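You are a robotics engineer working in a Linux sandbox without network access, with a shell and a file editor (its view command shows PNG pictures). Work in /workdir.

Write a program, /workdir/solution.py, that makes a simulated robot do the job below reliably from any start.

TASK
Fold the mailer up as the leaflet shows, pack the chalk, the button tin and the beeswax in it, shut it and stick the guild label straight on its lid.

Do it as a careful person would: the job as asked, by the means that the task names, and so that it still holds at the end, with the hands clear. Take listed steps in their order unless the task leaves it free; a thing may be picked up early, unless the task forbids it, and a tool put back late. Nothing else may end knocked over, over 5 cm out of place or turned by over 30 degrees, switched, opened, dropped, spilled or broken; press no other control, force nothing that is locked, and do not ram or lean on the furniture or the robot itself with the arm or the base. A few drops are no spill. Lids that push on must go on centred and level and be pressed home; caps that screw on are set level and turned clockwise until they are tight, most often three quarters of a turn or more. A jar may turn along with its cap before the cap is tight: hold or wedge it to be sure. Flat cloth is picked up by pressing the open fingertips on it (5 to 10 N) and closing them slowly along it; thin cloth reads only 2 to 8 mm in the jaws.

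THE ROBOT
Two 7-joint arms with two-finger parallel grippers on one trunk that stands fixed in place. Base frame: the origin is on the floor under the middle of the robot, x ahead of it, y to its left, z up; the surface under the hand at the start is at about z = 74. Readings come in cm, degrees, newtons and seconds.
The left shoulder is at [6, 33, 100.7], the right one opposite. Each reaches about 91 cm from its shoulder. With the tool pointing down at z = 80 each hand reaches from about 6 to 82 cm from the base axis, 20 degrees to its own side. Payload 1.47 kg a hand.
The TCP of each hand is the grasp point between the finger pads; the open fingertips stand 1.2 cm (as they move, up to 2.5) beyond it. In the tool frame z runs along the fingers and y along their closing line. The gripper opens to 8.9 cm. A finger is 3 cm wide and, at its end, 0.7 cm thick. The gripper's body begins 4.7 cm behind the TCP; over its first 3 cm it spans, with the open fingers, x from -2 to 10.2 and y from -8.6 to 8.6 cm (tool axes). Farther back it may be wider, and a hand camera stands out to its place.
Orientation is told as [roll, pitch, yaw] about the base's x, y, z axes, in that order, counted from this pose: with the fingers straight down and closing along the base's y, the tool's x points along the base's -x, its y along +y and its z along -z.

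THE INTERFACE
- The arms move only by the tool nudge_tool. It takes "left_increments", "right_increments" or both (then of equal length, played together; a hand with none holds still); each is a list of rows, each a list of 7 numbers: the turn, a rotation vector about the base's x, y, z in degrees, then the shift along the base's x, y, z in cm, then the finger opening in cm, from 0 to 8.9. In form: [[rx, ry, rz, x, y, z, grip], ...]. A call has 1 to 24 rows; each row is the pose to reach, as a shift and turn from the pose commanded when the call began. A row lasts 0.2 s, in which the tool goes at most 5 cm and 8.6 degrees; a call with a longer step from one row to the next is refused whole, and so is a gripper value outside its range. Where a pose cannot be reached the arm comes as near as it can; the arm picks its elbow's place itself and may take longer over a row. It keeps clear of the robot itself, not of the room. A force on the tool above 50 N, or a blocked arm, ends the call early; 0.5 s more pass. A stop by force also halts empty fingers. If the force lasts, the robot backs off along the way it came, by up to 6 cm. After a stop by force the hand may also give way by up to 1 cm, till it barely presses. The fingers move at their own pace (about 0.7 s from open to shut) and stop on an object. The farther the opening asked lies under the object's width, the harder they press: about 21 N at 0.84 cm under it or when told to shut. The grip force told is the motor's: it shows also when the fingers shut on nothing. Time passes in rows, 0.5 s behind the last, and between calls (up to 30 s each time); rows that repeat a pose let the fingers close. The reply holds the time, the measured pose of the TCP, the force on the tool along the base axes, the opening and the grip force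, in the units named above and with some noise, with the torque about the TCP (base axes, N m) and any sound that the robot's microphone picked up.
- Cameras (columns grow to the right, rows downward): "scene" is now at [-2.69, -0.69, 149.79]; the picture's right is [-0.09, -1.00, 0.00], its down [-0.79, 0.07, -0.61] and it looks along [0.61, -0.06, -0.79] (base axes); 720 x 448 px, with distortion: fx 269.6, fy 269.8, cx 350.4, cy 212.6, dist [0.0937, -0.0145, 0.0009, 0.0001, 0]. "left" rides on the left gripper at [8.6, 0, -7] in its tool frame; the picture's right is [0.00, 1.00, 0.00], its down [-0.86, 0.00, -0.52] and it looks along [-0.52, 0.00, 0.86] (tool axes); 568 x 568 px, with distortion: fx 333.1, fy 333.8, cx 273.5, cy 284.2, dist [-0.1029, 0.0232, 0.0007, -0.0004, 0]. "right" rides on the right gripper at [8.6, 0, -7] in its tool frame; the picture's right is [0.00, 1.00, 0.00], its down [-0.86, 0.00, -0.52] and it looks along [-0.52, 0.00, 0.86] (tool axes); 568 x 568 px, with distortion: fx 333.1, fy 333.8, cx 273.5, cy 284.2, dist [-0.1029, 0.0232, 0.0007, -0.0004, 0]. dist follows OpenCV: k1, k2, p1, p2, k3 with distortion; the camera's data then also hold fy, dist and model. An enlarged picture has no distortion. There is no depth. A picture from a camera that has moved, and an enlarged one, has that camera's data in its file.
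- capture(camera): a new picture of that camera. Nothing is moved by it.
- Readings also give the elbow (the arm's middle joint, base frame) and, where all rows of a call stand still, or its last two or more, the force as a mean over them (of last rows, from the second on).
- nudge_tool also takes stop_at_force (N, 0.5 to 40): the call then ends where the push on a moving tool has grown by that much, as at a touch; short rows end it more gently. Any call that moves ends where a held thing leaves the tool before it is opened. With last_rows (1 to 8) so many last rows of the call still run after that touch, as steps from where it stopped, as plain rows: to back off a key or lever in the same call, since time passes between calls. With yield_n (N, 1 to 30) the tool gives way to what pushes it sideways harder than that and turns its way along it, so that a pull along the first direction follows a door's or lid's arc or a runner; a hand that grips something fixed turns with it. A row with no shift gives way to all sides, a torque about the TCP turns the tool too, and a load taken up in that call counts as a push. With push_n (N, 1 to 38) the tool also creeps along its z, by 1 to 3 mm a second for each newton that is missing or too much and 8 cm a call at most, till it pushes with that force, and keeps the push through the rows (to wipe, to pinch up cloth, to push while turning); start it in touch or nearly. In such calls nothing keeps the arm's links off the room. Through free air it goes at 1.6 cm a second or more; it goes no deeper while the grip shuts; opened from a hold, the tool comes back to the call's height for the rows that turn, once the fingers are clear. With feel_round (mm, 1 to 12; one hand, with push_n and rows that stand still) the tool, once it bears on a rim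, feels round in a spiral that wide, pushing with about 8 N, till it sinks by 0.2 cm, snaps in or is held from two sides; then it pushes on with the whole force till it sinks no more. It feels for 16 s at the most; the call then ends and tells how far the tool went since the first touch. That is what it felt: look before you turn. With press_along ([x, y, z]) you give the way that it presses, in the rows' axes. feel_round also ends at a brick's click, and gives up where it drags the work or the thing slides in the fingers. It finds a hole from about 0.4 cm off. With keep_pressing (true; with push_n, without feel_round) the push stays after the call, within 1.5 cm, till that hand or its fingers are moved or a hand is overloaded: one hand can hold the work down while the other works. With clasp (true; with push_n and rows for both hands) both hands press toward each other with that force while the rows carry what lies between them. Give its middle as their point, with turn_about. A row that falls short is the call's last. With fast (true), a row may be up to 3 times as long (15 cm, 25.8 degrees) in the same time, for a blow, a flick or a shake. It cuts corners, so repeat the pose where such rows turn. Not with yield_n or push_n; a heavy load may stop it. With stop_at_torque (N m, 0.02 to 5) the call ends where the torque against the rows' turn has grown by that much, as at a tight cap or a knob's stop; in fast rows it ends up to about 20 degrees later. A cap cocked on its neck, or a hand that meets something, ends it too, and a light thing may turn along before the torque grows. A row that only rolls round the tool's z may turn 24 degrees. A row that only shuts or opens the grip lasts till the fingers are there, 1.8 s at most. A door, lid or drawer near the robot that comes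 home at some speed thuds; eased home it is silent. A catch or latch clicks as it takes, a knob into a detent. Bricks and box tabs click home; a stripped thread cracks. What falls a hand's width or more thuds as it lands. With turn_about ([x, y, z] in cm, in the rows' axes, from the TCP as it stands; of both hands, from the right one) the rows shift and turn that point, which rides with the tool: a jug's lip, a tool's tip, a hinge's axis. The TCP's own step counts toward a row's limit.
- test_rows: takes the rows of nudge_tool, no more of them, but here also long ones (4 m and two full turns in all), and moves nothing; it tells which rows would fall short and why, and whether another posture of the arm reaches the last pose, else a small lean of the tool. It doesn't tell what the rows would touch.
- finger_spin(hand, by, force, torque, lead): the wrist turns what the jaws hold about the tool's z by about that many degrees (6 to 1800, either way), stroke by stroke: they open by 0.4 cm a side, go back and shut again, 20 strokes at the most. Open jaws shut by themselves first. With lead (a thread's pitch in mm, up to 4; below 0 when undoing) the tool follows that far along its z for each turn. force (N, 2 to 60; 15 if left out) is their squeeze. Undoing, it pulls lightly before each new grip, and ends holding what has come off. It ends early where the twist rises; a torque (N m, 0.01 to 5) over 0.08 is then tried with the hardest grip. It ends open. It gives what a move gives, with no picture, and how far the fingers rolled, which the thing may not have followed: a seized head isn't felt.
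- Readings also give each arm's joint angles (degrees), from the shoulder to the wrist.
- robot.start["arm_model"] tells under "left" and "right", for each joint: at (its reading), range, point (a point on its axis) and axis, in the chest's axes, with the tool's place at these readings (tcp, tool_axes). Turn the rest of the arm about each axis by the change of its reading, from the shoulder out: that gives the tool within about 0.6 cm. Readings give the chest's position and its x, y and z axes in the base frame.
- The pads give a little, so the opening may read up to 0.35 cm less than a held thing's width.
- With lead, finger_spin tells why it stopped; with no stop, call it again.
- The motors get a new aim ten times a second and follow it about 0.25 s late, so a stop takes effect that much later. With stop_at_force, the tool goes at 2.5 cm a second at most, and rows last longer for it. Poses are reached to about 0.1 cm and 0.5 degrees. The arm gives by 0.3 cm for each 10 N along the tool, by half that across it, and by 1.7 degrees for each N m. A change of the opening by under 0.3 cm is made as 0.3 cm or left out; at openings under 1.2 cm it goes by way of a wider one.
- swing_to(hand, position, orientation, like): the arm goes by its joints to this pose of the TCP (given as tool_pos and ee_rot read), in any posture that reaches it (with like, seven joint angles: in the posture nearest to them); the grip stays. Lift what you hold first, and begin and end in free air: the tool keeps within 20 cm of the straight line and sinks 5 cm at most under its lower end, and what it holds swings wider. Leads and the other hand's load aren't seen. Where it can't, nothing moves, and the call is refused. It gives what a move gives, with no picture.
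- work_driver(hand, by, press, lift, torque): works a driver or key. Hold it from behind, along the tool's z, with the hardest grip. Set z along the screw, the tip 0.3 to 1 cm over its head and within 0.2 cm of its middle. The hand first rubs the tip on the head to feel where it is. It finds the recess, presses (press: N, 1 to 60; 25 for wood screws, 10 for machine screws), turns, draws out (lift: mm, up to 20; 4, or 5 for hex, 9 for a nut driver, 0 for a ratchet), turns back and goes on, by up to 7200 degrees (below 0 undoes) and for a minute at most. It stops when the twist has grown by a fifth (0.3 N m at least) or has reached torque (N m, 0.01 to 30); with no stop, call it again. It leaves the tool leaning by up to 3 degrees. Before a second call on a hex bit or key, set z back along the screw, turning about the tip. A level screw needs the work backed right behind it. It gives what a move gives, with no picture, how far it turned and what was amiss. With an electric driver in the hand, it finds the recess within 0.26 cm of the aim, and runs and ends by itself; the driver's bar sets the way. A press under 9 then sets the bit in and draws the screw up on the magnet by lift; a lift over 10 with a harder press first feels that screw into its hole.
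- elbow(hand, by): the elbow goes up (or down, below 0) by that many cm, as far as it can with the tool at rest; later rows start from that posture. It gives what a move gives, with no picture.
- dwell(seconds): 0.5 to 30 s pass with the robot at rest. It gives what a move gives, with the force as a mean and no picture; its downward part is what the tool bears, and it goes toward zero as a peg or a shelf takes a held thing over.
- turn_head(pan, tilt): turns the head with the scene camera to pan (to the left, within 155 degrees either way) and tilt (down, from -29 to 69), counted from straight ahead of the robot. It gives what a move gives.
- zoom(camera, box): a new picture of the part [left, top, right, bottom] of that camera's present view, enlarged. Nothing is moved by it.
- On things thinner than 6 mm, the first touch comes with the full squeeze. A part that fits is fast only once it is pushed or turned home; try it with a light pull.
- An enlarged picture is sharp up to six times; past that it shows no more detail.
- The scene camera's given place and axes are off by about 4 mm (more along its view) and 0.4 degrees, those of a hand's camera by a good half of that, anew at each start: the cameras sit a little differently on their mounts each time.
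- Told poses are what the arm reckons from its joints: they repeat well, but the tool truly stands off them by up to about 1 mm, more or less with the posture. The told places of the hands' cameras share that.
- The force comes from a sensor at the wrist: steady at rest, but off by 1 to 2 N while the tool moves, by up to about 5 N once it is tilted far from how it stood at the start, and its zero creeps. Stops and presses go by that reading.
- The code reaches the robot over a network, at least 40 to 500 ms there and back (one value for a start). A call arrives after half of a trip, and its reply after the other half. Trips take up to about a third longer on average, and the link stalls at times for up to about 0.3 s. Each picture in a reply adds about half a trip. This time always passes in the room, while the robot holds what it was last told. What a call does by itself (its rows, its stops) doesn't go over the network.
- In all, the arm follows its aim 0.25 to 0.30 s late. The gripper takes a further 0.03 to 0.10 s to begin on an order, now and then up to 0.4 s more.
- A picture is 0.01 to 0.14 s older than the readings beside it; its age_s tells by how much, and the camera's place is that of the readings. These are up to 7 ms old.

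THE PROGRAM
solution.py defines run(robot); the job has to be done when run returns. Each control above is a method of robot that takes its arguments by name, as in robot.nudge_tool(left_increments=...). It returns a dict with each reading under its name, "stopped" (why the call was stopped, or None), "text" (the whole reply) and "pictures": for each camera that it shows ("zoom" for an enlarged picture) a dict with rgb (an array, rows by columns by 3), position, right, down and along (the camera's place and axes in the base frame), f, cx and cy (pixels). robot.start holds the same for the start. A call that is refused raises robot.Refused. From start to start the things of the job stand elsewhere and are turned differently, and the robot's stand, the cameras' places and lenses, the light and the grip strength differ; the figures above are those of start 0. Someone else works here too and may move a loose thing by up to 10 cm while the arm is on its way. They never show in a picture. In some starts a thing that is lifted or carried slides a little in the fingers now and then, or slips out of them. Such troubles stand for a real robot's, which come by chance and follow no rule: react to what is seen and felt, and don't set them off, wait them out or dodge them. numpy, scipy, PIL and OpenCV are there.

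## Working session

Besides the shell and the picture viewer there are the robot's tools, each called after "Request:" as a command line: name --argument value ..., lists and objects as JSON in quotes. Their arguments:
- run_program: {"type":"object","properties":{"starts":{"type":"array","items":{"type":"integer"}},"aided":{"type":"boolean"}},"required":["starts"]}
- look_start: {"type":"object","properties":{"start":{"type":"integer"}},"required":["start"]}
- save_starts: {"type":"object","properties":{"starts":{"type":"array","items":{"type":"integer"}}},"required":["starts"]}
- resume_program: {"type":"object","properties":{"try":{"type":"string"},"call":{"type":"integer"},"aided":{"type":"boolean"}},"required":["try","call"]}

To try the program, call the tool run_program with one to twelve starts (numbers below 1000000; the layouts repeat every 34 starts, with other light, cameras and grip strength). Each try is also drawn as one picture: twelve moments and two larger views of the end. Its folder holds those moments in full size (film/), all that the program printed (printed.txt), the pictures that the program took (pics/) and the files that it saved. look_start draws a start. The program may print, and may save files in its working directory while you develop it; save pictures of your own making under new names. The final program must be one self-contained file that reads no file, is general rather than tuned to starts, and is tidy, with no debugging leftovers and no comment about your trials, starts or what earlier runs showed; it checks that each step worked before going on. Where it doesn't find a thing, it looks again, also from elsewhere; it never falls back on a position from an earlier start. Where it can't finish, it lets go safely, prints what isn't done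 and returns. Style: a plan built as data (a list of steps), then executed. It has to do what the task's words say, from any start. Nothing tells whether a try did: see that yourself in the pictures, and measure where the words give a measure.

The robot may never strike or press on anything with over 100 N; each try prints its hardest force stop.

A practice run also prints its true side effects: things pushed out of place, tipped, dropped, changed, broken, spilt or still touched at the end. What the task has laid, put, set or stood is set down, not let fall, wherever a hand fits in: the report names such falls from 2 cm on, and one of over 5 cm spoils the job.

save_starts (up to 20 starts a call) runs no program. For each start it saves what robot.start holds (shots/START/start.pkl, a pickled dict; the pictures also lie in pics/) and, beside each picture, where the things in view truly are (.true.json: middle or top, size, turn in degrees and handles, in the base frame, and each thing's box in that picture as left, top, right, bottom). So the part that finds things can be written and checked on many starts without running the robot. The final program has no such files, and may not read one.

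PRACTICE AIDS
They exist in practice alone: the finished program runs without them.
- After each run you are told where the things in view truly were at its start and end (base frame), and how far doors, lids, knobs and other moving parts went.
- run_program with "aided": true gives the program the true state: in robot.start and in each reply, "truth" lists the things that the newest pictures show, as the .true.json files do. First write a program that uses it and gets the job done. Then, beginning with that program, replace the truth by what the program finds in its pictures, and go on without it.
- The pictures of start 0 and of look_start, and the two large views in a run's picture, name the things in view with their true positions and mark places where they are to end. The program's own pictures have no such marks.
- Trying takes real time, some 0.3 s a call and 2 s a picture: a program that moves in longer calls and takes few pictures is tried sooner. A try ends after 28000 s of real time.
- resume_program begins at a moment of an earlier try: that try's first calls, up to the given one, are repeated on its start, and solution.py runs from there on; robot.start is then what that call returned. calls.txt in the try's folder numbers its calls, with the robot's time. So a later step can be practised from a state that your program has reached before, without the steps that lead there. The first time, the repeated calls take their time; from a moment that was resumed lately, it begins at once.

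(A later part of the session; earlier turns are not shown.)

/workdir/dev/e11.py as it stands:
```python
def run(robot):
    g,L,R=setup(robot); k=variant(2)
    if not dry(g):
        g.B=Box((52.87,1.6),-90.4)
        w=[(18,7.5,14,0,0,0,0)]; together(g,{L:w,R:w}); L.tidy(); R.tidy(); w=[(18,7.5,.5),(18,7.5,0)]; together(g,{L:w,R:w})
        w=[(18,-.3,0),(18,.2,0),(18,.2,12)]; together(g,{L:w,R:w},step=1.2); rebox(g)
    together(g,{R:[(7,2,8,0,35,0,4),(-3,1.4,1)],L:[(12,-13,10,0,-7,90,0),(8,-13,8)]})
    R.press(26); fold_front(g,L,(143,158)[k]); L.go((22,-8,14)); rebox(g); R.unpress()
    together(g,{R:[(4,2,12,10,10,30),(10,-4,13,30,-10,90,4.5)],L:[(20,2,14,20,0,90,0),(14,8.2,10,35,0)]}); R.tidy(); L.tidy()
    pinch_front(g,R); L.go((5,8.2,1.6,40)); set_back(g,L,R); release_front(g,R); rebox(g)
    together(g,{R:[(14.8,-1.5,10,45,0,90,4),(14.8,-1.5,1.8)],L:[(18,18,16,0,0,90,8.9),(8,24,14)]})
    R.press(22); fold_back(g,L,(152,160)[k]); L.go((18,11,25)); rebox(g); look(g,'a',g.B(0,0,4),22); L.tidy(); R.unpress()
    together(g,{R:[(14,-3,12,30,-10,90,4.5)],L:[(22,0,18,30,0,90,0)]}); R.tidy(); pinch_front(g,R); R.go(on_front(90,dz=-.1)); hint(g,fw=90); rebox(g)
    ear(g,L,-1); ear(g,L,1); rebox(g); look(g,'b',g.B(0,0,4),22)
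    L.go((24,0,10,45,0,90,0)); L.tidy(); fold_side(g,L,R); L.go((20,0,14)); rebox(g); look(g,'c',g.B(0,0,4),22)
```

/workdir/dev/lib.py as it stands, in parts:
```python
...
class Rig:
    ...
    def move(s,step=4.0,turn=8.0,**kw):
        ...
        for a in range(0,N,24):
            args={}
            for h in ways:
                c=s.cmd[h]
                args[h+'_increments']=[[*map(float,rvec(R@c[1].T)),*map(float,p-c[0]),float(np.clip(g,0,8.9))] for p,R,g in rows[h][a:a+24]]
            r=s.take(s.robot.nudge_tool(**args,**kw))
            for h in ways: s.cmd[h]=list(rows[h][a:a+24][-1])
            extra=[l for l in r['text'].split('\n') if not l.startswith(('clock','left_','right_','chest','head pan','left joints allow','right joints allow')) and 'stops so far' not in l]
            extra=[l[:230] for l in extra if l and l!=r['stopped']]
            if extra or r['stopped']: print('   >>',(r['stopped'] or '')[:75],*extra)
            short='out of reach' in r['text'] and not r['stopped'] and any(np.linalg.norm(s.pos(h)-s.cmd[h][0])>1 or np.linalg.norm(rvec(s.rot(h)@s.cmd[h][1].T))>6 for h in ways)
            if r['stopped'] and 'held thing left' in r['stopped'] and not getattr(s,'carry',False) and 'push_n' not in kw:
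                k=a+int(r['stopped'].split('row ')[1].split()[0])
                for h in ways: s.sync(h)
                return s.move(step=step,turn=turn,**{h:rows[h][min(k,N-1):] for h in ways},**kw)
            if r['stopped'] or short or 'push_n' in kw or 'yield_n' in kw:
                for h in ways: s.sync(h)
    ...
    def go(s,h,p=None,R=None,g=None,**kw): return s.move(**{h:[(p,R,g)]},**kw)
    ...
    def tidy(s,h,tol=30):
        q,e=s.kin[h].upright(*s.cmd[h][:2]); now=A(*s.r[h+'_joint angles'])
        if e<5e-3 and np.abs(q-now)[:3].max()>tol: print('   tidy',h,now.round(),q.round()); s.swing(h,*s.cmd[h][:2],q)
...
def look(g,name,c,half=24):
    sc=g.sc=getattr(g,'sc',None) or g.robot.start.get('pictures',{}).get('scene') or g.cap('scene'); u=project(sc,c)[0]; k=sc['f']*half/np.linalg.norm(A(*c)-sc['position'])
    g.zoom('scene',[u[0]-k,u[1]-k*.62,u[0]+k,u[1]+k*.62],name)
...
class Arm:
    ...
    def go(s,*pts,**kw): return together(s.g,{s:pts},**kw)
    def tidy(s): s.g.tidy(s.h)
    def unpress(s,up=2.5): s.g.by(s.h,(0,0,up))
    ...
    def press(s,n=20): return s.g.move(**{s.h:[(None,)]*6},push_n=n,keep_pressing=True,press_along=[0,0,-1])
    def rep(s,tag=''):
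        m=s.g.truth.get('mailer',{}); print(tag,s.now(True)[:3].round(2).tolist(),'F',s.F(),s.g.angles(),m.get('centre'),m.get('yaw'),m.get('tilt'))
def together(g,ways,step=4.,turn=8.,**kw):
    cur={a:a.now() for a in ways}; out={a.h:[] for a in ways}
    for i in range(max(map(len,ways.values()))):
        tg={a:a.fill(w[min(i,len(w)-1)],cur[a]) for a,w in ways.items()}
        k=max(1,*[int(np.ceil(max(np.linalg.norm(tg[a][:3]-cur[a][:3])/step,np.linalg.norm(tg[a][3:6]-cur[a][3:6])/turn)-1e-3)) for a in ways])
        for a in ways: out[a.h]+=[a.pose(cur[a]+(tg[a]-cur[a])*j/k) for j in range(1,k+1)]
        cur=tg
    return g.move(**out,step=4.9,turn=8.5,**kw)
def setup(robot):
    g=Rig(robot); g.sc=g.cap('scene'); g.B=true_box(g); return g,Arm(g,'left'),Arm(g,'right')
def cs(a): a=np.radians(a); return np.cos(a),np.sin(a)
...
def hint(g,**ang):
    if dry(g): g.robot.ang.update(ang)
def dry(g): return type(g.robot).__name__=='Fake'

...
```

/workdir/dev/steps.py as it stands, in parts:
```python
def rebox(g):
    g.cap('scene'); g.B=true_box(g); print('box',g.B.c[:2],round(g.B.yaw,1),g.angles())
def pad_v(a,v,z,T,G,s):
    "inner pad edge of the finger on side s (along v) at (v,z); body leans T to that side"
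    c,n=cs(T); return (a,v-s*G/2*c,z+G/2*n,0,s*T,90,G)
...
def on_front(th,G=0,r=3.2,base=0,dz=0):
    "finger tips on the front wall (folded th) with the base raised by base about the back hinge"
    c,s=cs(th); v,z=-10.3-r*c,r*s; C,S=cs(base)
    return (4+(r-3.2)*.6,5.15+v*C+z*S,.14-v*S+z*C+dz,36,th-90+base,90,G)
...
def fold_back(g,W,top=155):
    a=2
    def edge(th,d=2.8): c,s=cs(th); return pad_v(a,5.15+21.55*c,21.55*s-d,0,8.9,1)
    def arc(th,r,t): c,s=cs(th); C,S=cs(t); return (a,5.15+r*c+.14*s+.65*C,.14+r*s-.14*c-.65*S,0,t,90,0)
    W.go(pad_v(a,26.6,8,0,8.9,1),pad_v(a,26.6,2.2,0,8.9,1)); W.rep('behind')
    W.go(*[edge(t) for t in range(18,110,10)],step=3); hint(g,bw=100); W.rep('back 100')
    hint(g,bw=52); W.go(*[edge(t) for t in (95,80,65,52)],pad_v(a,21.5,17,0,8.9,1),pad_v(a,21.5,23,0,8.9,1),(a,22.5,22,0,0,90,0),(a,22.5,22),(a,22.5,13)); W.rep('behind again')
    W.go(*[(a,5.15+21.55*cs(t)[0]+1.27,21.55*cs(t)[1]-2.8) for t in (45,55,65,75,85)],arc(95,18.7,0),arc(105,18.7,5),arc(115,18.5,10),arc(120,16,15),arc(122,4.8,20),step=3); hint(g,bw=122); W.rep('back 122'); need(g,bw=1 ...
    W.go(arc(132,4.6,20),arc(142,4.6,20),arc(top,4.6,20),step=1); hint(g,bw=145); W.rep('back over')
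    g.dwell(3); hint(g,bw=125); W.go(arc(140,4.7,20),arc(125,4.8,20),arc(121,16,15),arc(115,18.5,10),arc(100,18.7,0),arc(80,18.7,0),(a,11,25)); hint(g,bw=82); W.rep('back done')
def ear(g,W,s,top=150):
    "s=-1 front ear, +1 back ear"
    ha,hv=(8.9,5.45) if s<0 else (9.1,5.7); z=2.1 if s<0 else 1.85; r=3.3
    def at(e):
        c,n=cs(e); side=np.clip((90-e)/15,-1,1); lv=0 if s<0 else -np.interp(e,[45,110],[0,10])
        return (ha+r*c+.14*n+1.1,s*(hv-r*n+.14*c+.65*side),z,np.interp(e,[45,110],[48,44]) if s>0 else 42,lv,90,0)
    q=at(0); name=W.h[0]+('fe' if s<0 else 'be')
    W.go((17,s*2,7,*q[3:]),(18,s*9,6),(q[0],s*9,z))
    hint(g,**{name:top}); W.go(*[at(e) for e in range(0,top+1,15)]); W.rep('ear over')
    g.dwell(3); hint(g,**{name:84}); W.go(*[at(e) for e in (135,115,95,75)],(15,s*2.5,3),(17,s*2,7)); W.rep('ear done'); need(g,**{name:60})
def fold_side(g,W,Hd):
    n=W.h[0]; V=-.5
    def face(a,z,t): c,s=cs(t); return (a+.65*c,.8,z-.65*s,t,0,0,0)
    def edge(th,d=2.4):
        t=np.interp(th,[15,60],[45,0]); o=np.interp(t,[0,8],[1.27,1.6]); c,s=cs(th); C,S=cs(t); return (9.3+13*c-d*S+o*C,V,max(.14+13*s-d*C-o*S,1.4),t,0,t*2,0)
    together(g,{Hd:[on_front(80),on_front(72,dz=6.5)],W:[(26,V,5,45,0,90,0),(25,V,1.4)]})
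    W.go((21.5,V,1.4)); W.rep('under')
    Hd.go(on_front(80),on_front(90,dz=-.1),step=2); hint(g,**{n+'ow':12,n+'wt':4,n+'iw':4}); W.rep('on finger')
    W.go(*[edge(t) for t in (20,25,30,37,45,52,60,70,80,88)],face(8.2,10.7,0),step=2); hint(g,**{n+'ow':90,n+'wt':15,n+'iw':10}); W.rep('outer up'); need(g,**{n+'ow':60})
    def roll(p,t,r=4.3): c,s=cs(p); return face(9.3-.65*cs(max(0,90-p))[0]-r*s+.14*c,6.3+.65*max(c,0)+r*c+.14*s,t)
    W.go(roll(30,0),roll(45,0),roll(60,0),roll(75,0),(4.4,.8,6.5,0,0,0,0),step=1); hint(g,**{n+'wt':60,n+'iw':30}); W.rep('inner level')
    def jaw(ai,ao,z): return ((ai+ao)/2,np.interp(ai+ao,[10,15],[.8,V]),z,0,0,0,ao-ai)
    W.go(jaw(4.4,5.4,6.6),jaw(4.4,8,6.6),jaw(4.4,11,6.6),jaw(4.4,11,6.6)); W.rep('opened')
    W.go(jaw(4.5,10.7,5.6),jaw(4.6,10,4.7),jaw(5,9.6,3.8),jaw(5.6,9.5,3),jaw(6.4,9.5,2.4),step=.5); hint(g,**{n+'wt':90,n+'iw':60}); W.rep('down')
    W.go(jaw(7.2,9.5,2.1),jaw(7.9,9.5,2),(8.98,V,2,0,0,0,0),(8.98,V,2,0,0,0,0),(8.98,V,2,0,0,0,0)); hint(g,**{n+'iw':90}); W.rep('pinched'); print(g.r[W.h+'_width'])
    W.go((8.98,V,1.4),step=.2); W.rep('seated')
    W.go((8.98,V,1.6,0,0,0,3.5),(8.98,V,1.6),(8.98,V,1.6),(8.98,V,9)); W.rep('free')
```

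Request:
run_program --starts '[2,36]' --aided true

```text
start 2: the program crashed; ended at 99 s after 39 calls; force stops 0; side effects: swap box right roll is still touched; picture: runs/028_start2/film.png
truly, at the start (base frame, cm): mailer middle [52.9, 1.6, 74.1], turned -90.0 degrees; chalk middle [74.9, 25.7, 74.8], turned -118.0 degrees; mailer inside top [53.3, 1.6, 74.3], turned -90.0 degrees; button tin middle [59.6, 41.2, 74.8], turned 105.0 degrees; beeswax middle [65.1, 22.5, 74.8], turned -157.0 degrees; guild label middle [55.4, -39.6, 81.6], turned -74.0 degrees; mailer right inner wall middle [52.7, -17.5, 74.1], turned to -0.0 degrees (shut 90.0, open 0.0); mailer right wall top middle [52.7, -14.2, 74.1], turned to -0.0 degrees (shut 90.0, open 0.0); mailer right outer wall middle [52.8, -10.8, 74.1], turned to -0.0 degrees (shut 90.0, open 0.0); mailer right back ear middle [60.8, -9.7, 74.1], turned to 0.0 degrees (shut 90.0, open 0.0); label feeder middle [60.5, -38.1, 77.7], turned -74.0 degrees; mailer right front ear middle [44.7, -9.6, 74.1], turned to -0.0 degrees (shut 90.0, open 0.0); mailer left inner wall middle [53.0, 20.7, 74.1], turned to -0.0 degrees (shut 90.0, open 0.0); mailer right lid wing middle [69.0, -9.0, 74.1], turned to 0.0 degrees (shut 90.0, open 0.0); mailer left wall top middle [53.0, 17.4, 74.1], turned to -0.0 degrees (shut 90.0, open 0.0); mailer left outer wall middle [53.0, 14.0, 74.1], turned to -0.0 degrees (shut 90.0, open 0.0)
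truly, at the end (base frame, cm): mailer middle [46.1, 1.7, 74.2], turned -89.0 degrees; chalk middle [74.9, 25.7, 74.8], turned -118.0 degrees; mailer inside top [46.5, 1.7, 74.3], turned -89.0 degrees; button tin middle [59.6, 41.2, 74.8], turned 105.0 degrees; beeswax middle [65.1, 22.5, 74.8], turned -157.0 degrees; mailer right wall top middle [46.3, -14.1, 74.1], turned to -0.1 degrees (shut 90.0, open 0.0); mailer right inner wall middle [46.3, -17.4, 74.2], turned to 0.5 degrees (shut 90.0, open 0.0); mailer right outer wall middle [46.2, -10.7, 74.1], turned to -0.1 degrees (shut 90.0, open 0.0); mailer right front ear middle [40.3, -9.6, 77.0], turned to -1.0 degrees (shut 90.0, open 0.0); mailer right back ear middle [53.4, -9.4, 76.2], turned to 0.1 degrees (shut 90.0, open 0.0); mailer tuck flap middle [64.1, 1.9, 87.8], turned to 1.4 degrees (shut 90.0, open 0.0); mailer right lid wing middle [59.0, -8.6, 82.2], turned to 0.0 degrees (shut 90.0, open 0.0); mailer front wall middle [40.2, 1.7, 77.1], turned to 75.4 degrees (shut 90.0, open 0.0); mailer back wall middle [53.4, 1.8, 76.4], turned to 45.9 degrees (shut 90.0, open 0.0); mailer lid middle [58.9, 1.9, 82.2], turned to 1.0 degrees (shut 90.0, open 0.0); mailer left lid wing middle [58.8, 12.3, 82.2], turned to 0.8 degrees (shut 90.0, open 0.0)
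truly, parts that move: mailer right inner wall turns from 90 (shut) to 0 (open) degrees: -0 at the start, -0 to 0.5 on the way, 0.5 at the end; mailer right wall top turns from 90 (shut) to 0 (open) degrees: -0 at the start, -0.1 to -0 on the way, -0.1 at the end; mailer right outer wall turns from 90 (shut) to 0 (open) degrees: -0 at the start, -0.1 to 0.5 on the way, -0.1 at the end; mailer right back ear turns from 90 (shut) to 0 (open) degrees: 0 at the start, 0 to 0.1 on the way, 0.1 at the end; mailer right front ear turns from 90 (shut) to 0 (open) degrees: -0 at the start, -3.6 to -0 on the way, -1 at the end; mailer left inner wall turns from 90 (shut) to 0 (open) degrees: -0 at the start, -0 to -0 on the way, 0 at the end; mailer right lid wing turns from 90 (shut) to 0 (open) degrees: 0 at the start, 0 to 0 on the way, 0 at the end; mailer left wall top turns from 90 (shut) to 0 (open) degrees: -0 at the start, -0 to -0 on the way, -0 at the end
 1.9] -90.6 fw=78 lfe=-1
   >> stopped in row 1 (right hand): the held thing left the tool; the commanded 
   tidy left [-66.  71.  85. 119. -48.  52. -53.] [   6.   16.    0.  120.   47.   51. -117.]
pinched front [4.05, -5.65, 3.36] F [-0.1 -0.   0. ] fw=80 rfe=-1 [46.8, 1.8, 74.2] -91.0 0
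0.28
base up [4.16, 0.42, 10.43] F [ 2.2 -1.6 -1.3] bw=45 fw=83 lbe=1 lfe=-1 llw=1 low=0 lid=2 rfe=-1 [48.6, 1.7, 78.2] -90.0 47
base back [3.99, -3.26, 7.65] F [ 0.1  2.  -1.6] bw=25 fw=79 lbe=1 llw=1 low=0 lid=1 rfe=-1 [47.4, 1.9, 76.4] -91.0 25
base down [3.99, -5.74, 3.28] F [-0.2  0.6  0.3] bw=18 fw=80 lbe=1 llw=1 rfe=-1 row=0 [46.6, 2.0, 74.2] -90.0 0
box [46.6  1.6] -90.0 fw=75 lbe=1 lfe=-1 low=0 rfe=-1
behind [1.96, 22.18, 2.31] F [-0.2  0.1  0.4] bw=10 llw=1 lid=-2 rfe=-1 [46.3, 1.7, 74.2] -90.0 0
back 100 [1.99, -5.96, 17.77] F [0.3 1.1 0.2] fw=75 llw=1 lid=10 rfe=-1 riw=0 tf=3 [46.1, 1.7, 74.2] -89.0 0
   >>  left hand out of reach, approached as far as the arm can: row 14 (row 14: the arm is stretched; short by 1.3 cm and 0.0 degrees)
Traceback (most recent call last):
  File "solution.py", line 303, in run
    R.press(22); fold_back(g,L,(152,160)[k]); L.go((18,11,25)); rebox(g); look(g,'a',g.B(0,0,4),22); L.tidy(); R.unpress()
                 ~~~~~~~~~^^^^^^^^^^^^^^^^^^
  File "solution.py", line 261, in fold_back
    hint(g,bw=52); W.go(*[edge(t) for t in (95,80,65,52)],pad_v(a,21.5,17,0,8.9,1),pad_v(a,21.5,23,0,8.9,1),(a,22.5,22,0,0,90,0),(a,22.5,22),(a,22.5,13)); W.rep('behind again')
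                   ~~~~^^^^^^^^^^^^^^^^^^^^^^^^^^^^^^^^^^^^^^^^^^^^^^^^^^^^^^^^^^^^^^^^^^^^^^^^^^^^^^^^^^^^^^^^^^^^^^^^^^^^^^^^^^^^^^^^^^^^^^^^^^^^^^^^^^
  File "solution.py", line 189, in go
    def go(s,*pts,**kw): return together(s.g,{s:pts},**kw)
                                ~~~~~~~~^^^^^^^^^^^^^^^^^^
  File "solution.py", line 203, in together
    return g.move(**out,step=4.9,turn=8.5,**kw)
           ~~~~~~^^^^^^^^^^^^^^^^^^^^^^^^^^^^^^
  File "solution.py", line 70, in move
    if short: raise RuntimeError('short '+str([s.r[h+'_joint angles'] for h in H]))
              ^^^^^^^^^^^^^^^^^^^^^^^^^^^^^^^^^^^^^^^^^^^^^^^^^^^^^^^^^^^^^^^^^^^^^
RuntimeError: short [[25.7, 60.5, -1.1, 21.0, 0.9, 98.4, -64.7], [17.5, 19.0, -9.8, 136.9, 76.1, 50.2, -147.1]]

start 36: the program crashed; ended at 83 s after 38 calls; force stops 0; side effects: swap box right roll is still touched; picture: runs/028_start36/film.png
truly, at the start (base frame, cm): mailer middle [52.9, 1.6, 74.1], turned -90.0 degrees; chalk middle [74.9, 25.7, 74.8], turned -118.0 degrees; mailer inside top [53.3, 1.6, 74.3], turned -90.0 degrees; button tin middle [59.6, 41.2, 74.8], turned 105.0 degrees; beeswax middle [65.1, 22.5, 74.8], turned -157.0 degrees; guild label middle [55.4, -39.6, 81.6], turned -74.0 degrees; mailer right front ear middle [44.7, -9.6, 74.1], turned to -0.0 degrees (shut 90.0, open 0.0); mailer right outer wall middle [52.8, -10.8, 74.1], turned to -0.0 degrees (shut 90.0, open 0.0); mailer right wall top middle [52.7, -14.2, 74.1], turned to -0.0 degrees (shut 90.0, open 0.0); mailer right inner wall middle [52.7, -17.5, 74.1], turned to -0.0 degrees (shut 90.0, open 0.0); mailer front wall middle [44.7, 1.6, 74.1], turned to 0.0 degrees (shut 90.0, open 0.0); mailer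 right back ear middle [60.8, -9.7, 74.1], turned to 0.0 degrees (shut 90.0, open 0.0); mailer left inner wall middle [53.0, 20.7, 74.1], turned to -0.0 degrees (shut 90.0, open 0.0); mailer left wall top middle [53.0, 17.4, 74.1], turned to -0.0 degrees (shut 90.0, open 0.0); mailer left front ear middle [44.9, 12.9, 74.1], turned to -0.0 degrees (shut 90.0, open 0.0); mailer back wall middle [61.1, 1.5, 74.1], turned to -0.0 degrees (shut 90.0, open 0.0)
truly, at the end (base frame, cm): mailer middle [45.5, 1.4, 74.2], turned -89.0 degrees; chalk middle [74.9, 25.7, 74.8], turned -118.0 degrees; mailer inside top [45.9, 1.4, 74.3], turned -89.0 degrees; button tin middle [59.6, 41.2, 74.8], turned 105.0 degrees; beeswax middle [65.1, 22.5, 74.8], turned -157.0 degrees; mailer right wall top middle [45.8, -14.4, 74.1], turned to 0.0 degrees (shut 90.0, open 0.0); mailer right inner wall middle [45.9, -17.7, 74.2], turned to 0.3 degrees (shut 90.0, open 0.0); mailer right outer wall middle [45.7, -11.0, 74.1], turned to -0.1 degrees (shut 90.0, open 0.0); mailer right front ear middle [39.3, -9.9, 76.9], turned to -17.1 degrees (shut 90.0, open 0.0); mailer right back ear middle [52.9, -9.8, 76.2], turned to 0.0 degrees (shut 90.0, open 0.0); mailer tuck flap middle [63.7, 1.7, 87.7], turned to 1.4 degrees (shut 90.0, open 0.0); mailer right lid wing middle [58.6, -8.9, 82.1], turned to 0.0 degrees (shut 90.0, open 0.0); mailer front wall middle [39.8, 1.3, 77.1], turned to 77.8 degrees (shut 90.0, open 0.0); mailer back wall middle [52.9, 1.5, 76.3], turned to 45.2 degrees (shut 90.0, open 0.0); mailer lid middle [58.4, 1.6, 82.1], turned to 1.0 degrees (shut 90.0, open 0.0); mailer left lid wing middle [58.3, 12.0, 82.1], turned to 0.6 degrees (shut 90.0, open 0.0)
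truly, parts that move: mailer right front ear turns from 90 (shut) to 0 (open) degrees: -0 at the start, -42.3 to 0.1 on the way, -17.1 at the end; mailer right outer wall turns from 90 (shut) to 0 (open) degrees: -0 at the start, -0.1 to 0.8 on the way, -0.1 at the end; mailer right wall top turns from 90 (shut) to 0 (open) degrees: -0 at the start, -0.1 to -0 on the way, 0 at the end; mailer right inner wall turns from 90 (shut) to 0 (open) degrees: -0 at the start, -0 to 0.3 on the way, 0.3 at the end; mailer front wall turns from 90 (shut) to 0 (open) degrees: 0 at the start, 0 to 150.6 on the way, 77.8 at the end; mailer right back ear turns from 90 (shut) to 0 (open) degrees: 0 at the start, 0 to 0 on the way, 0 at the end; mailer left inner wall turns from 90 (shut) to 0 (open) degrees: -0 at the start, -0 to -0 on the way, 0 at the end; mailer left wall top turns from 90 (shut) to 0 (open) degrees: -0 at the start, -0 to -0 on the way, -0 at the end
.0 0
box [46.6  1.8] -90.6 fw=84 lfe=-17
   >> stopped in row 1 (right hand): the held thing left the tool; the commanded 
   tidy left [-66.  64.  82. 120. -40.  47. -58.] [   6.   16.    0.  120.   47.   51. -117.]
pinched front [3.98, -5.65, 3.31] F [-0.5  0.6  1.6] fw=80 rfe=-17 [46.6, 1.8, 74.2] -90.0 0
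0.28
base up [4.1, 0.51, 10.46] F [ 1.7 -0.9  0.4] bw=46 fw=82 lbe=0 lfe=-17 llw=1 lid=2 rfe=-17 [48.5, 1.7, 78.2] -90.0 48
base back [3.93, -3.28, 7.64] F [-1.2  2.6  0.7] bw=25 fw=80 lbe=0 llw=1 lid=1 rfe=-17 [47.2, 1.8, 76.4] -91.0 25
base down [3.99, -5.73, 3.28] F [-0.6  0.6  1.7] bw=19 fw=80 lbe=0 llw=1 rfe=-17 row=0 [46.5, 1.9, 74.2] -90.0 0
box [46.1  1.3] -90.0 fw=78 lbe=0 llw=1 rfe=-17
behind [1.98, 22.09, 2.16] F [-0.1  0.2  0.5] bw=9 llw=1 lid=-2 rfe=-17 [45.8, 1.3, 74.2] -90.0 0
back 100 [1.98, -5.99, 17.62] F [-0.1  0.8  0. ] fw=78 llw=1 lid=9 rfe=-17 tf=3 [45.5, 1.4, 74.2] -89.0 0
   >>  left hand out of reach, approached as far as the arm can: row 14 (row 14: the arm is stretched; short by 0.8 cm and 0.0 degrees)
Traceback (most recent call last):
  File "solution.py", line 303, in run
    R.press(22); fold_back(g,L,(152,160)[k]); L.go((18,11,25)); rebox(g); look(g,'a',g.B(0,0,4),22); L.tidy(); R.unpress()
                 ~~~~~~~~~^^^^^^^^^^^^^^^^^^
  File "solution.py", line 261, in fold_back
    hint(g,bw=52); W.go(*[edge(t) for t in (95,80,65,52)],pad_v(a,21.5,17,0,8.9,1),pad_v(a,21.5,23,0,8.9,1),(a,22.5,22,0,0,90,0),(a,22.5,22),(a,22.5,13)); W.rep('behind again')
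                   ~~~~^^^^^^^^^^^^^^^^^^^^^^^^^^^^^^^^^^^^^^^^^^^^^^^^^^^^^^^^^^^^^^^^^^^^^^^^^^^^^^^^^^^^^^^^^^^^^^^^^^^^^^^^^^^^^^^^^^^^^^^^^^^^^^^^^^
  File "solution.py", line 189, in go
    def go(s,*pts,**kw): return together(s.g,{s:pts},**kw)
                                ~~~~~~~~^^^^^^^^^^^^^^^^^^
  File "solution.py", line 203, in together
    return g.move(**out,step=4.9,turn=8.5,**kw)
           ~~~~~~^^^^^^^^^^^^^^^^^^^^^^^^^^^^^^
  File "solution.py", line 70, in move
    if short: raise RuntimeError('short '+str([s.r[h+'_joint angles'] for h in H]))
              ^^^^^^^^^^^^^^^^^^^^^^^^^^^^^^^^^^^^^^^^^^^^^^^^^^^^^^^^^^^^^^^^^^^^^
RuntimeError: short [[26.1, 60.2, -2.3, 22.0, 2.1, 97.7, -64.7], [27.3, 19.0, -20.2, 137.8, 77.8, 52.8, -148.1]]
```

```bash
cd /workdir
python3 - <<'E'
s=open('dev/steps.py').read()
s=s.replace("pad_v(a,21.5,17,0,8.9,1),pad_v(a,21.5,23,0,8.9,1),(a,22.5,22,0,0,90,0),(a,22.5,22),(a,22.5,13))","pad_v(5,21.8,15,0,8.9,1),pad_v(5,21.8,19.5,0,8.9,1),(5,22.3,18.5,0,-3,90,0),(5,22.3,18.5),(5,22.5,12.5,0,0))")
s=s.replace("pad_v(a,26.6,2.2,0,8.9,1)","pad_v(a,26.6,3.6,0,8.9,1)")
s=s.replace("for t in (45,55,65,75,85)]","for t in (48,55,65,75,85)]")
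open('dev/steps.py','w').write(s)
s=open('dev/e11.py').read()
a=s.index("    R.press(22)")
open('dev/e12.py','w').write('''def run(robot):
    g,L,R=setup(robot); k=1
    if dry(g): hint(g,fw=80,bw=18); together(g,{R:[(14.8,-1.5,10,45,0,90,4),(14.8,-1.5,1.8)],L:[(18,18,16,0,0,90,8.9),(8,24,14)]}); L.tidy(); R.tidy()
'''+s[a:])
E
dev/mk dev/steps.py dev/e12.py; dev/dry 46.3 1.8 -90 | grep '#\|tidy' | head -8; sed -n 28,34p runs/028_start36/calls.txt
```

```text
ok
   tidy left [ 44.  61. -55.  54.  46.  83. -87.] [ 20.  49.   0.  56.   0.  74. -70.]
   tidy right [-68.  56.  68. 145. -19.  17. -81.] [   9.   17.    0.  138.   74.   47. -145.]
    #8 t=25 lcard(0.6, 'link', 'tuck')
    #9 t=29 lcard(0.5, 'link', 'tuck')
    #10 t=31 lcard(-0.6, 'link', 'lid')
    #19 t=45 rcard(0.7, 'link', 'fw')
    #20 t=46 rcard(-0.2, 'link', 'fw')
    #23 t=52 lcard(0.3, 'link', 'fw')
28 61.9 s nudge_tool
29 63.6 s nudge_tool
30 64.4 s nudge_tool
31 65.7 s nudge_tool
32 66.9 s nudge_tool
33 67.0 s capture
34 70.3 s nudge_tool
```

Request:
resume_program --try "028_start36" --call 34 --aided true

```text
start 36: the program ran to its end; ended at 154 s after 43 calls; force stops 0; side effects: swap box front is still touched; picture: runs/029_start36/film.png
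truly, at the start (base frame, cm): mailer middle [52.9, 1.6, 74.1], turned -90.0 degrees; chalk middle [74.9, 25.7, 74.8], turned -118.0 degrees; mailer inside top [53.3, 1.6, 74.3], turned -90.0 degrees; button tin middle [59.6, 41.2, 74.8], turned 105.0 degrees; beeswax middle [65.1, 22.5, 74.8], turned -157.0 degrees; guild label middle [55.4, -39.6, 81.6], turned -74.0 degrees; mailer right front ear middle [44.7, -9.6, 74.1], turned to -0.0 degrees (shut 90.0, open 0.0); mailer right outer wall middle [52.8, -10.8, 74.1], turned to -0.0 degrees (shut 90.0, open 0.0); mailer right wall top middle [52.7, -14.2, 74.1], turned to -0.0 degrees (shut 90.0, open 0.0); mailer right inner wall middle [52.7, -17.5, 74.1], turned to -0.0 degrees (shut 90.0, open 0.0); mailer front wall middle [44.7, 1.6, 74.1], turned to 0.0 degrees (shut 90.0, open 0.0); mailer right back ear middle [60.8, -9.7, 74.1], turned to 0.0 degrees (shut 90.0, open 0.0); mailer left inner wall middle [53.0, 20.7, 74.1], turned to -0.0 degrees (shut 90.0, open 0.0); mailer left wall top middle [53.0, 17.4, 74.1], turned to -0.0 degrees (shut 90.0, open 0.0); mailer left front ear middle [44.9, 12.9, 74.1], turned to -0.0 degrees (shut 90.0, open 0.0); mailer back wall middle [61.1, 1.5, 74.1], turned to -0.0 degrees (shut 90.0, open 0.0)
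truly, at the end (base frame, cm): mailer middle [45.5, 1.5, 74.2], turned -89.0 degrees; chalk middle [74.9, 25.7, 74.8], turned -118.0 degrees; mailer inside top [45.9, 1.5, 74.3], turned -89.0 degrees; button tin middle [59.6, 41.2, 74.8], turned 105.0 degrees; beeswax middle [65.1, 22.5, 74.8], turned -157.0 degrees; mailer front wall middle [40.3, 1.4, 77.2], turned to 89.7 degrees (shut 90.0, open 0.0); mailer right front ear middle [39.9, -9.8, 77.1], turned to -17.1 degrees (shut 90.0, open 0.0); mailer right outer wall middle [45.7, -10.9, 74.2], turned to 0.6 degrees (shut 90.0, open 0.0); mailer right wall top middle [45.8, -14.3, 74.2], turned to 0.1 degrees (shut 90.0, open 0.0); mailer back wall middle [51.8, 1.6, 77.0], turned to 68.1 degrees (shut 90.0, open 0.0); mailer left wall top middle [45.2, 14.7, 79.3], turned to 38.3 degrees (shut 90.0, open 0.0); mailer right back ear middle [52.2, -9.6, 76.8], turned to -5.8 degrees (shut 90.0, open 0.0); mailer left inner wall middle [45.3, 11.9, 80.8], turned to 66.7 degrees (shut 90.0, open 0.0); mailer left lid wing middle [54.5, 12.1, 84.5], turned to 0.2 degrees (shut 90.0, open 0.0); mailer left front ear middle [42.4, 10.6, 77.1], turned to 86.1 degrees (shut 90.0, open 0.0); mailer right inner wall middle [45.9, -17.6, 74.3], turned to 0.1 degrees (shut 90.0, open 0.0)
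truly, parts that move: mailer right front ear turns from 90 (shut) to 0 (open) degrees: -0 at the start, -42.3 to 0.1 on the way, -17.1 at the end; mailer right outer wall turns from 90 (shut) to 0 (open) degrees: -0 at the start, -0.2 to 0.8 on the way, 0.6 at the end; mailer right wall top turns from 90 (shut) to 0 (open) degrees: -0 at the start, -0.1 to 0.3 on the way, 0.1 at the end; mailer right inner wall turns from 90 (shut) to 0 (open) degrees: -0 at the start, -0 to 0.1 on the way, 0.1 at the end; mailer front wall turns from 90 (shut) to 0 (open) degrees: 0 at the start, 0 to 150.6 on the way, 89.7 at the end; mailer right back ear turns from 90 (shut) to 0 (open) degrees: 0 at the start, -21 to 0.1 on the way, -5.8 at the end; mailer left inner wall turns from 90 (shut) to 0 (open) degrees: -0 at the start, -0 to 121.8 on the way, 66.7 at the end; mailer left wall top turns from 90 (shut) to 0 (open) degrees: -0 at the start, -0 to 76.1 on the way, 38.3 at the end
89.0 0
behind again [4.96, 22.55, 12.48] F [-0.6 -0.3  0. ] fw=78 llw=1 lid=1 rfe=-17 tf=1 [45.7, 1.3, 74.2] -89.0 0
back 122 [1.99, 3.52, 4.12] F [1.1 1.6 2.1] bw=117 lbe=1 llw=1 lid=1 rfe=-17 [45.7, 1.3, 74.2] -89.0 0
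back over [1.9, 2.15, 2.77] F [ 2.4  4.1 19.2] bw=140 fw=78 lbe=-5 lid=1 rbe=-5 rfe=-17 [45.7, 1.3, 74.1] -89.0 0
back done [1.92, 10.85, 24.93] F [-0.3 -0.4 -0.9] bw=80 fw=78 lid=1 rbe=-6 rfe=-17 tf=1 [45.6, 1.3, 74.2] -89.0 0
box [45.6  1.3] -88.9 bw=80 fw=78 llw=1 rbe=-6 rfe=-17 tf=1
   >> stopped in row 1 (right hand): the held thing left the tool; the commanded 
pinched front [4.03, -5.65, 3.27] F [-0.3  0.7  1.7] bw=79 fw=80 lfe=-17 lid=1 rbe=-6 rfe=-17 [45.6, 1.3, 74.2] -89.0 0
0.28
box [45.6  1.4] -88.9 bw=76 fw=90 lfe=-17 lid=1 rbe=-6 rfe=-17
ear over [7.22, -2.99, 2.17] F [1.5 1.  0.6] bw=75 fw=90 lbe=-6 lfe=151 rfe=-17 [45.5, 1.4, 74.2] -89.0 0
ear done [17.03, -2.04, 7.11] F [-0.2 -0.   0. ] bw=74 fw=90 lbe=-6 lfe=86 rfe=-17 [45.6, 1.4, 74.2] -89.0 0
ear over [7.41, 3.22, 1.99] F [ 0.5 -0.6  0.6] bw=75 fw=90 lbe=139 lfe=86 rfe=-17 [45.6, 1.3, 74.1] -89.0 0
ear done [17.01, 1.92, 7.02] F [-0.2 -0.1 -0.1] fw=90 lbe=79 lfe=86 rfe=-17 [45.5, 1.4, 74.2] -89.0 0
box [45.5  1.4] -88.9 fw=90 lbe=79 lfe=86 rfe=-17
under [21.53, -0.53, 1.47] F [ 0.2  0.  -0.2] bw=70 fw=55 lbe=79 lfe=86 rfe=-17 [45.1, 1.5, 79.1] -89.0 17
on finger [21.52, -0.51, 1.5] F [0.8 0.  0. ] bw=70 fw=90 lfe=86 liw=6 low=11 lwt=6 rbe=-6 rfe=-17 row=1 [45.5, 1.5, 74.2] -89.0 0
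outer up [8.84, 0.8, 10.75] F [ 1.5 -0.8  0.1] fw=90 lbe=90 lfe=90 liw=9 low=90 lwt=11 lid=0 rfe=-17 row=1 [45.6, 1.4, 74.2] -89.0 0
inner level [4.38, 0.76, 6.63] F [ 1.4 -0.1  2. ] bw=69 fw=90 lbe=97 lfe=90 liw=23 low=90 lwt=67 lid=0 rfe=-17 row=1 [45.6, 1.4, 74.1] -89.0 0
opened [7.69, -0.46, 6.76] F [-0.2  0.3  1.2] bw=69 fw=90 lbe=87 lfe=89 liw=19 low=83 lwt=76 rfe=-17 row=1 [45.4, 1.5, 74.1] -89.0 0
down [8.05, -0.45, 2.55] F [2.  1.5 2. ] bw=69 fw=90 lbe=91 lfe=89 liw=92 low=89 lwt=59 rfe=-17 row=1 [45.4, 1.5, 74.1] -89.0 0
pinched [9.04, -0.44, 2.36] F [2.9 1.1 6.7] bw=68 fw=90 lbe=90 lfe=90 liw=122 low=90 lwt=58 rfe=-17 row=1 [45.4, 1.4, 74.1] -89.0 0
0.92
seated [9.03, -0.42, 2.35] F [ 6.  -3.2 17.9] bw=68 fw=90 lbe=90 lfe=90 liw=122 low=90 lwt=58 rfe=-17 row=1 [45.4, 1.4, 74.1] -89.0 0
free [9.08, -0.55, 9.08] F [-0.1 -0.4 -0.1] fw=90 lbe=79 lfe=86 liw=67 low=51 lwt=38 rfe=-17 row=1 [45.5, 1.5, 74.2] -89.0 0
box [45.5  1.5] -88.9 bw=68 fw=90 lfe=86 liw=67 lwt=38 rbe=-6 rfe=-17 row=1
```

```bash
cd /workdir; dev/pr 029 190 | head -16; dev/sheet 029 3 500 'a' 'b' 'c' 'fail'
```

```text
behind [1.91, 22.17, 3.65] F [-0.1 -0.4 -0.1] bw=15 llw=1 lid=-0 rfe=-17 [45.8, 1.3, 74.2] -90.0 0
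back 100 [1.96, -5.98, 17.69] F [-0.4  0.8 -0.1] fw=78 llw=1 lid=9 rfe=-17 tf=3 [45.7, 1.3, 74.2] -89.0 0
behind again [4.96, 22.55, 12.48] F [-0.6 -0.3  0. ] fw=78 llw=1 lid=1 rfe=-17 tf=1 [45.7, 1.3, 74.2] -89.0 0
back 122 [1.99, 3.52, 4.12] F [1.1 1.6 2.1] bw=117 lbe=1 llw=1 lid=1 rfe=-17 [45.7, 1.3, 74.2] -89.0 0
back over [1.9, 2.15, 2.77] F [ 2.4  4.1 19.2] bw=140 fw=78 lbe=-5 lid=1 rbe=-5 rfe=-17 [45.7, 1.3, 74.1] -89.0 0
back done [1.92, 10.85, 24.93] F [-0.3 -0.4 -0.9] bw=80 fw=78 lid=1 rbe=-6 rfe=-17 tf=1 [45.6, 1.3, 74.2] -89.0 0
box [45.6  1.3] -88.9 bw=80 fw=78 llw=1 rbe=-6 rfe=-17 tf=1
   >> stopped in row 1 (right hand): the held thing left the tool; the commanded 
pinched front [4.03, -5.65, 3.27] F [-0.3  0.7  1.7] bw=79 fw=80 lfe=-17 lid=1 rbe=-6 rfe=-17 [45.6, 1.3, 74.2] -89.0 0
0.28
box [45.6  1.4] -88.9 bw=76 fw=90 lfe=-17 lid=1 rbe=-6 rfe=-17
ear over [7.22, -2.99, 2.17] F [1.5 1.  0.6] bw=75 fw=90 lbe=-6 lfe=151 rfe=-17 [45.5, 1.4, 74.2] -89.0 0
ear done [17.03, -2.04, 7.11] F [-0.2 -0.   0. ] bw=74 fw=90 lbe=-6 lfe=86 rfe=-17 [45.6, 1.4, 74.2] -89.0 0
ear over [7.41, 3.22, 1.99] F [ 0.5 -0.6  0.6] bw=75 fw=90 lbe=139 lfe=86 rfe=-17 [45.6, 1.3, 74.1] -89.0 0
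ear done [17.01, 1.92, 7.02] F [-0.2 -0.1 -0.1] fw=90 lbe=79 lfe=86 rfe=-17 [45.5, 1.4, 74.2] -89.0 0
box [45.5  1.4] -88.9 fw=90 lbe=79 lfe=86 rfe=-17
/workdir/runs/029_start36 3
```

View /tmp/s.png

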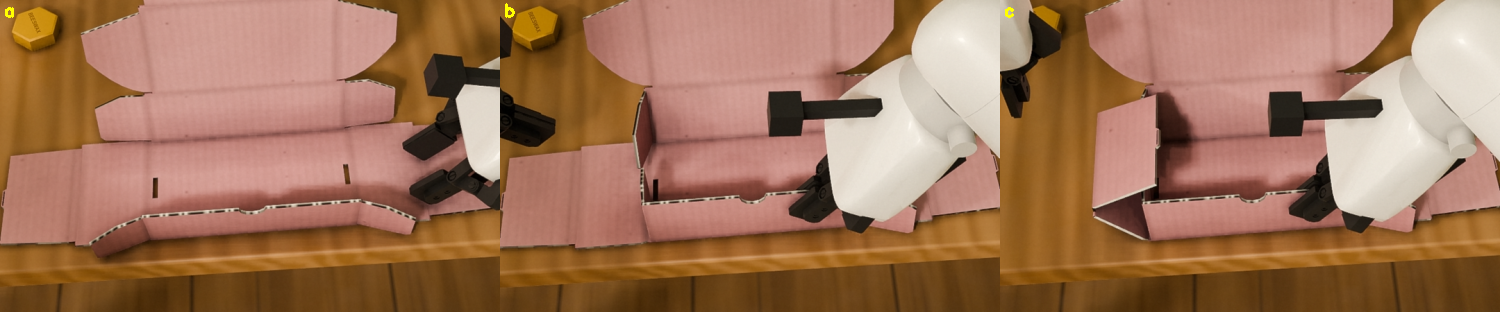

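```bash
cd /workdir
python3 - <<'E'
s=open('dev/steps.py').read()
a=s.index('def ear(')
s=s[:a]+'''def on_lid(th,G=0,r=18.6,dz=0):
    c,s=cs(th); return (4.5+(r-18.6)*.6,5.15+r*c,.14+r*s+dz,35,90-th,90,G)
def pinch_lid(g,Hd,th=80):
    Hd.go(on_lid(th,7,24),on_lid(th,7),step=3); Hd.go(on_lid(th)); Hd.go(on_lid(86),on_lid(91,dz=-.15)); hint(g,bw=90); Hd.rep('lid held'); print(g.r[Hd.h+'_width'])
def release_lid(g,Hd,th=84):
    Hd.go(on_lid(th)); Hd.go(on_lid(th,5)); Hd.go(on_lid(th,5,25)); hint(g,bw=82)
'''+s[a:]
s=s.replace("Hd:[on_front(80),on_front(72,dz=6.5)]","Hd:[on_lid(80),on_lid(76,dz=6.5)]").replace("Hd.go(on_front(80),on_front(90,dz=-.1),step=2)","Hd.go(on_lid(80),on_lid(86),on_lid(91,dz=-.15),step=2)")
s=s.replace("n=W.h[0]; V=-.5","n=W.h[0]; V=-1.6").replace("(a+.65*c,.8,","(a+.65*c,V,").replace("(4.4,.8,6.5","(4.4,V,6.5").replace("np.interp(ai+ao,[10,15],[.8,V])","V")
s=s.replace("W:[(26,V,5,45,0,90,0),(25,V,1.4)]","W:[(26,0,5,45,0,90,0),(25,0,1.4)]").replace("W.go((21.5,V,1.4))","W.go((21.5,0,1.4))").replace("(9.3+13*c-d*S+o*C,V,","(9.3+13*c-d*S+o*C,V*(1-t/45),")
s=s.replace("W.go((8.98,V,1.4),step=.2); W.rep('seated')","W.go((8.98,V,1.4),step=.2); W.rep('seated'); look(g,n+'seat',g.B(0,0,4),16)")
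open('dev/steps.py','w').write(s)
s=open('dev/lib.py').read()
s=s.replace("extra=[l[:230] for l in extra","extra=[l[:230] for l in extra")
open('dev/lib.py','w').write(s)
E
cat > dev/e13.py <<'E'
def side(g,W,Hd):
    W.go((22,0,14,30,0,90,0)); W.tidy(); rebox(g); ear(g,W,-1); ear(g,W,1)
    W.go((24,0,10,45,0,90,0)); fold_side(g,W,Hd); W.go((18,-2,14)); rebox(g); look(g,W.h+'c',g.B(0,0,4),20)
def run(robot):
    g,L,R=setup(robot)
    if dry(g): hint(g,fw=80,bw=80); together(g,{R:[(14.8,-1.5,10,45,0,90,4),(14.8,-1.5,1.8)],L:[(2,11,25,0,0,90,0)]}); L.tidy(); R.tidy()
    pinch_lid(g,L); R.unpress(); side(g,R,L)
    release_lid(g,L); together(g,{L:[(22,5,24,30,0,90,0)],R:[(20,0,22,20,0,60,4),(14,8,26,35,10,90,7)]}); R.tidy(); rebox(g)
    pinch_lid(g,R,84); side(g,L,R); release_lid(g,R); R.go((20,8,26)); rebox(g); look(g,'d',g.B(0,0,4),20)
E
dev/mk dev/steps.py dev/e13.py; dev/dry 45.6 1.3 -89 | grep '#\|tidy'; sed -n 35,50p runs/029_start36/calls.txt | tr '\n' ';'
```

```text
ok
   tidy left [ 73.  35. -61.  79.  30.  84. -77.] [ 30.  22.   0.  81.  -0.  78. -59.]
   tidy right [-70.  56.  68. 145. -19.  19. -82.] [   8.   16.    0.  139.   73.   47. -146.]
    #7 t=17 lcard(0.9, 'link', 'tuck')
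    #12 t=25 rcard(0.8, 'link', 'fw')
    #14 t=30 rcard(0.3, 'link', 'rfe')
    #16 t=35 rcard(-1.5, 'palm', 'rlw')
    #18 t=41 rcard(-0.8, 'palm', 'rlw')
    #20 t=43 lcard(0.5, 'link', 'tuck')
    #22 t=46 lcard(0.5, 'link', 'tuck')
    #24 t=54 hh(1.4, 'wrist', 'cam') rcard(-0.6, 'link', 'riw')
    #25 t=56 hh(1.8, 'wrist', 'cam') rcard(0.8, 'bbox', 'tuck')
    #26 t=59 rcard(-0.1, 'link', 'riw')
    #27 t=60 rcard(0.4, 'link', 'row')
    #28 t=62 rcard(0.3, 'link', 'rwt')
    #30 t=64 rcard(0.8, 'bbox', 'rlw')
    #34 t=67 lcard(0.9, 'link', 'tuck')
    #40 t=76 rcard(0.6, 'link', 'tuck')
    #41 t=77 rcard(0.5, 'link', 'tuck')
    #45 t=84 lcard(0.8, 'link', 'fw')
    #47 t=89 lcard(0.3, 'link', 'lfe')
    #49 t=94 lcard(-1.5, 'palm', 'llw')
    #51 t=100 lcard(-0.8, 'palm', 'llw')
    #53 t=102 rcard(0.5, 'link', 'tuck')
    #55 t=105 rcard(0.5, 'link', 'tuck')
    #57 t=113 hh(1.4, 'wrist', 'cam') lcard(-0.6, 'link', 'liw')
    #58 t=115 hh(1.8, 'wrist', 'cam') lcard(0.8, 'bbox', 'tuck')
    #59 t=118 lcard(-0.1, 'link', 'liw')
    #60 t=119 lcard(0.4, 'link', 'lwt')
    #61 t=121 lcard(0.3, 'link', 'lwt')
    #63 t=123 lcard(0.8, 'bbox', 'llw')
    #67 t=126 rcard(0.9, 'link', 'tuck')
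35 70.7 s capture;36 72.7 s nudge_tool;37 75.1 s nudge_tool;38 79.6 s nudge_tool;39 83.8 s nudge_tool;40 88.4 s nudge_tool;41 90.1 s nudge_tool;42 93.7 s dwell;43 96.7 s nudge_tool;44 98.2 s nudge_tool;45 98.3 s capture;46 98.5 s zoom;47 99.6 s nudge_tool;48 100.4 s nudge_tool;49 102.0 s nudge_tool;50 103.9 s nudge_tool;
```

```bash
cd /workdir; python3 - <<'E'
s=open('dev/steps.py').read()
s=s.replace("Hd.go(on_lid(86),on_lid(91,dz=-.15)); hint(g,bw=90)","Hd.go(on_lid(77,dz=-.1)); hint(g,bw=77)").replace("(4.5+(r-18.6)*.6,5.15+r*c,.14+r*s+dz,35,","(4.5+(r-18.6)*.6,5.15+r*c,.14+r*s+dz,40,")
s=s.replace("on_lid(91,dz=-.15),step=2); hint(g,","on_lid(91,dz=-.15),step=2); hint(g,bw=90,")
s=s.replace("-np.interp(e,[45,110],[0,10])","-np.interp(e,[45,110],[0,14])")
open('dev/steps.py','w').write(s)
E
dev/mk dev/steps.py dev/e13.py; dev/dry 45.6 1.3 -89 | grep '#\|tidy' | grep -v "link"
```

```text
ok
   tidy left [ 73.  35. -61.  79.  30.  84. -77.] [ 30.  22.   0.  81.  -0.  78. -59.]
   tidy right [-70.  56.  68. 145. -19.  19. -82.] [   8.   16.    0.  139.   73.   47. -146.]
    #25 t=56 rcard(0.7, 'bbox', 'tuck')
    #30 t=64 rcard(0.8, 'bbox', 'rlw')
    #58 t=114 lcard(0.8, 'bbox', 'tuck')
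    #63 t=123 lcard(0.8, 'bbox', 'llw')
```

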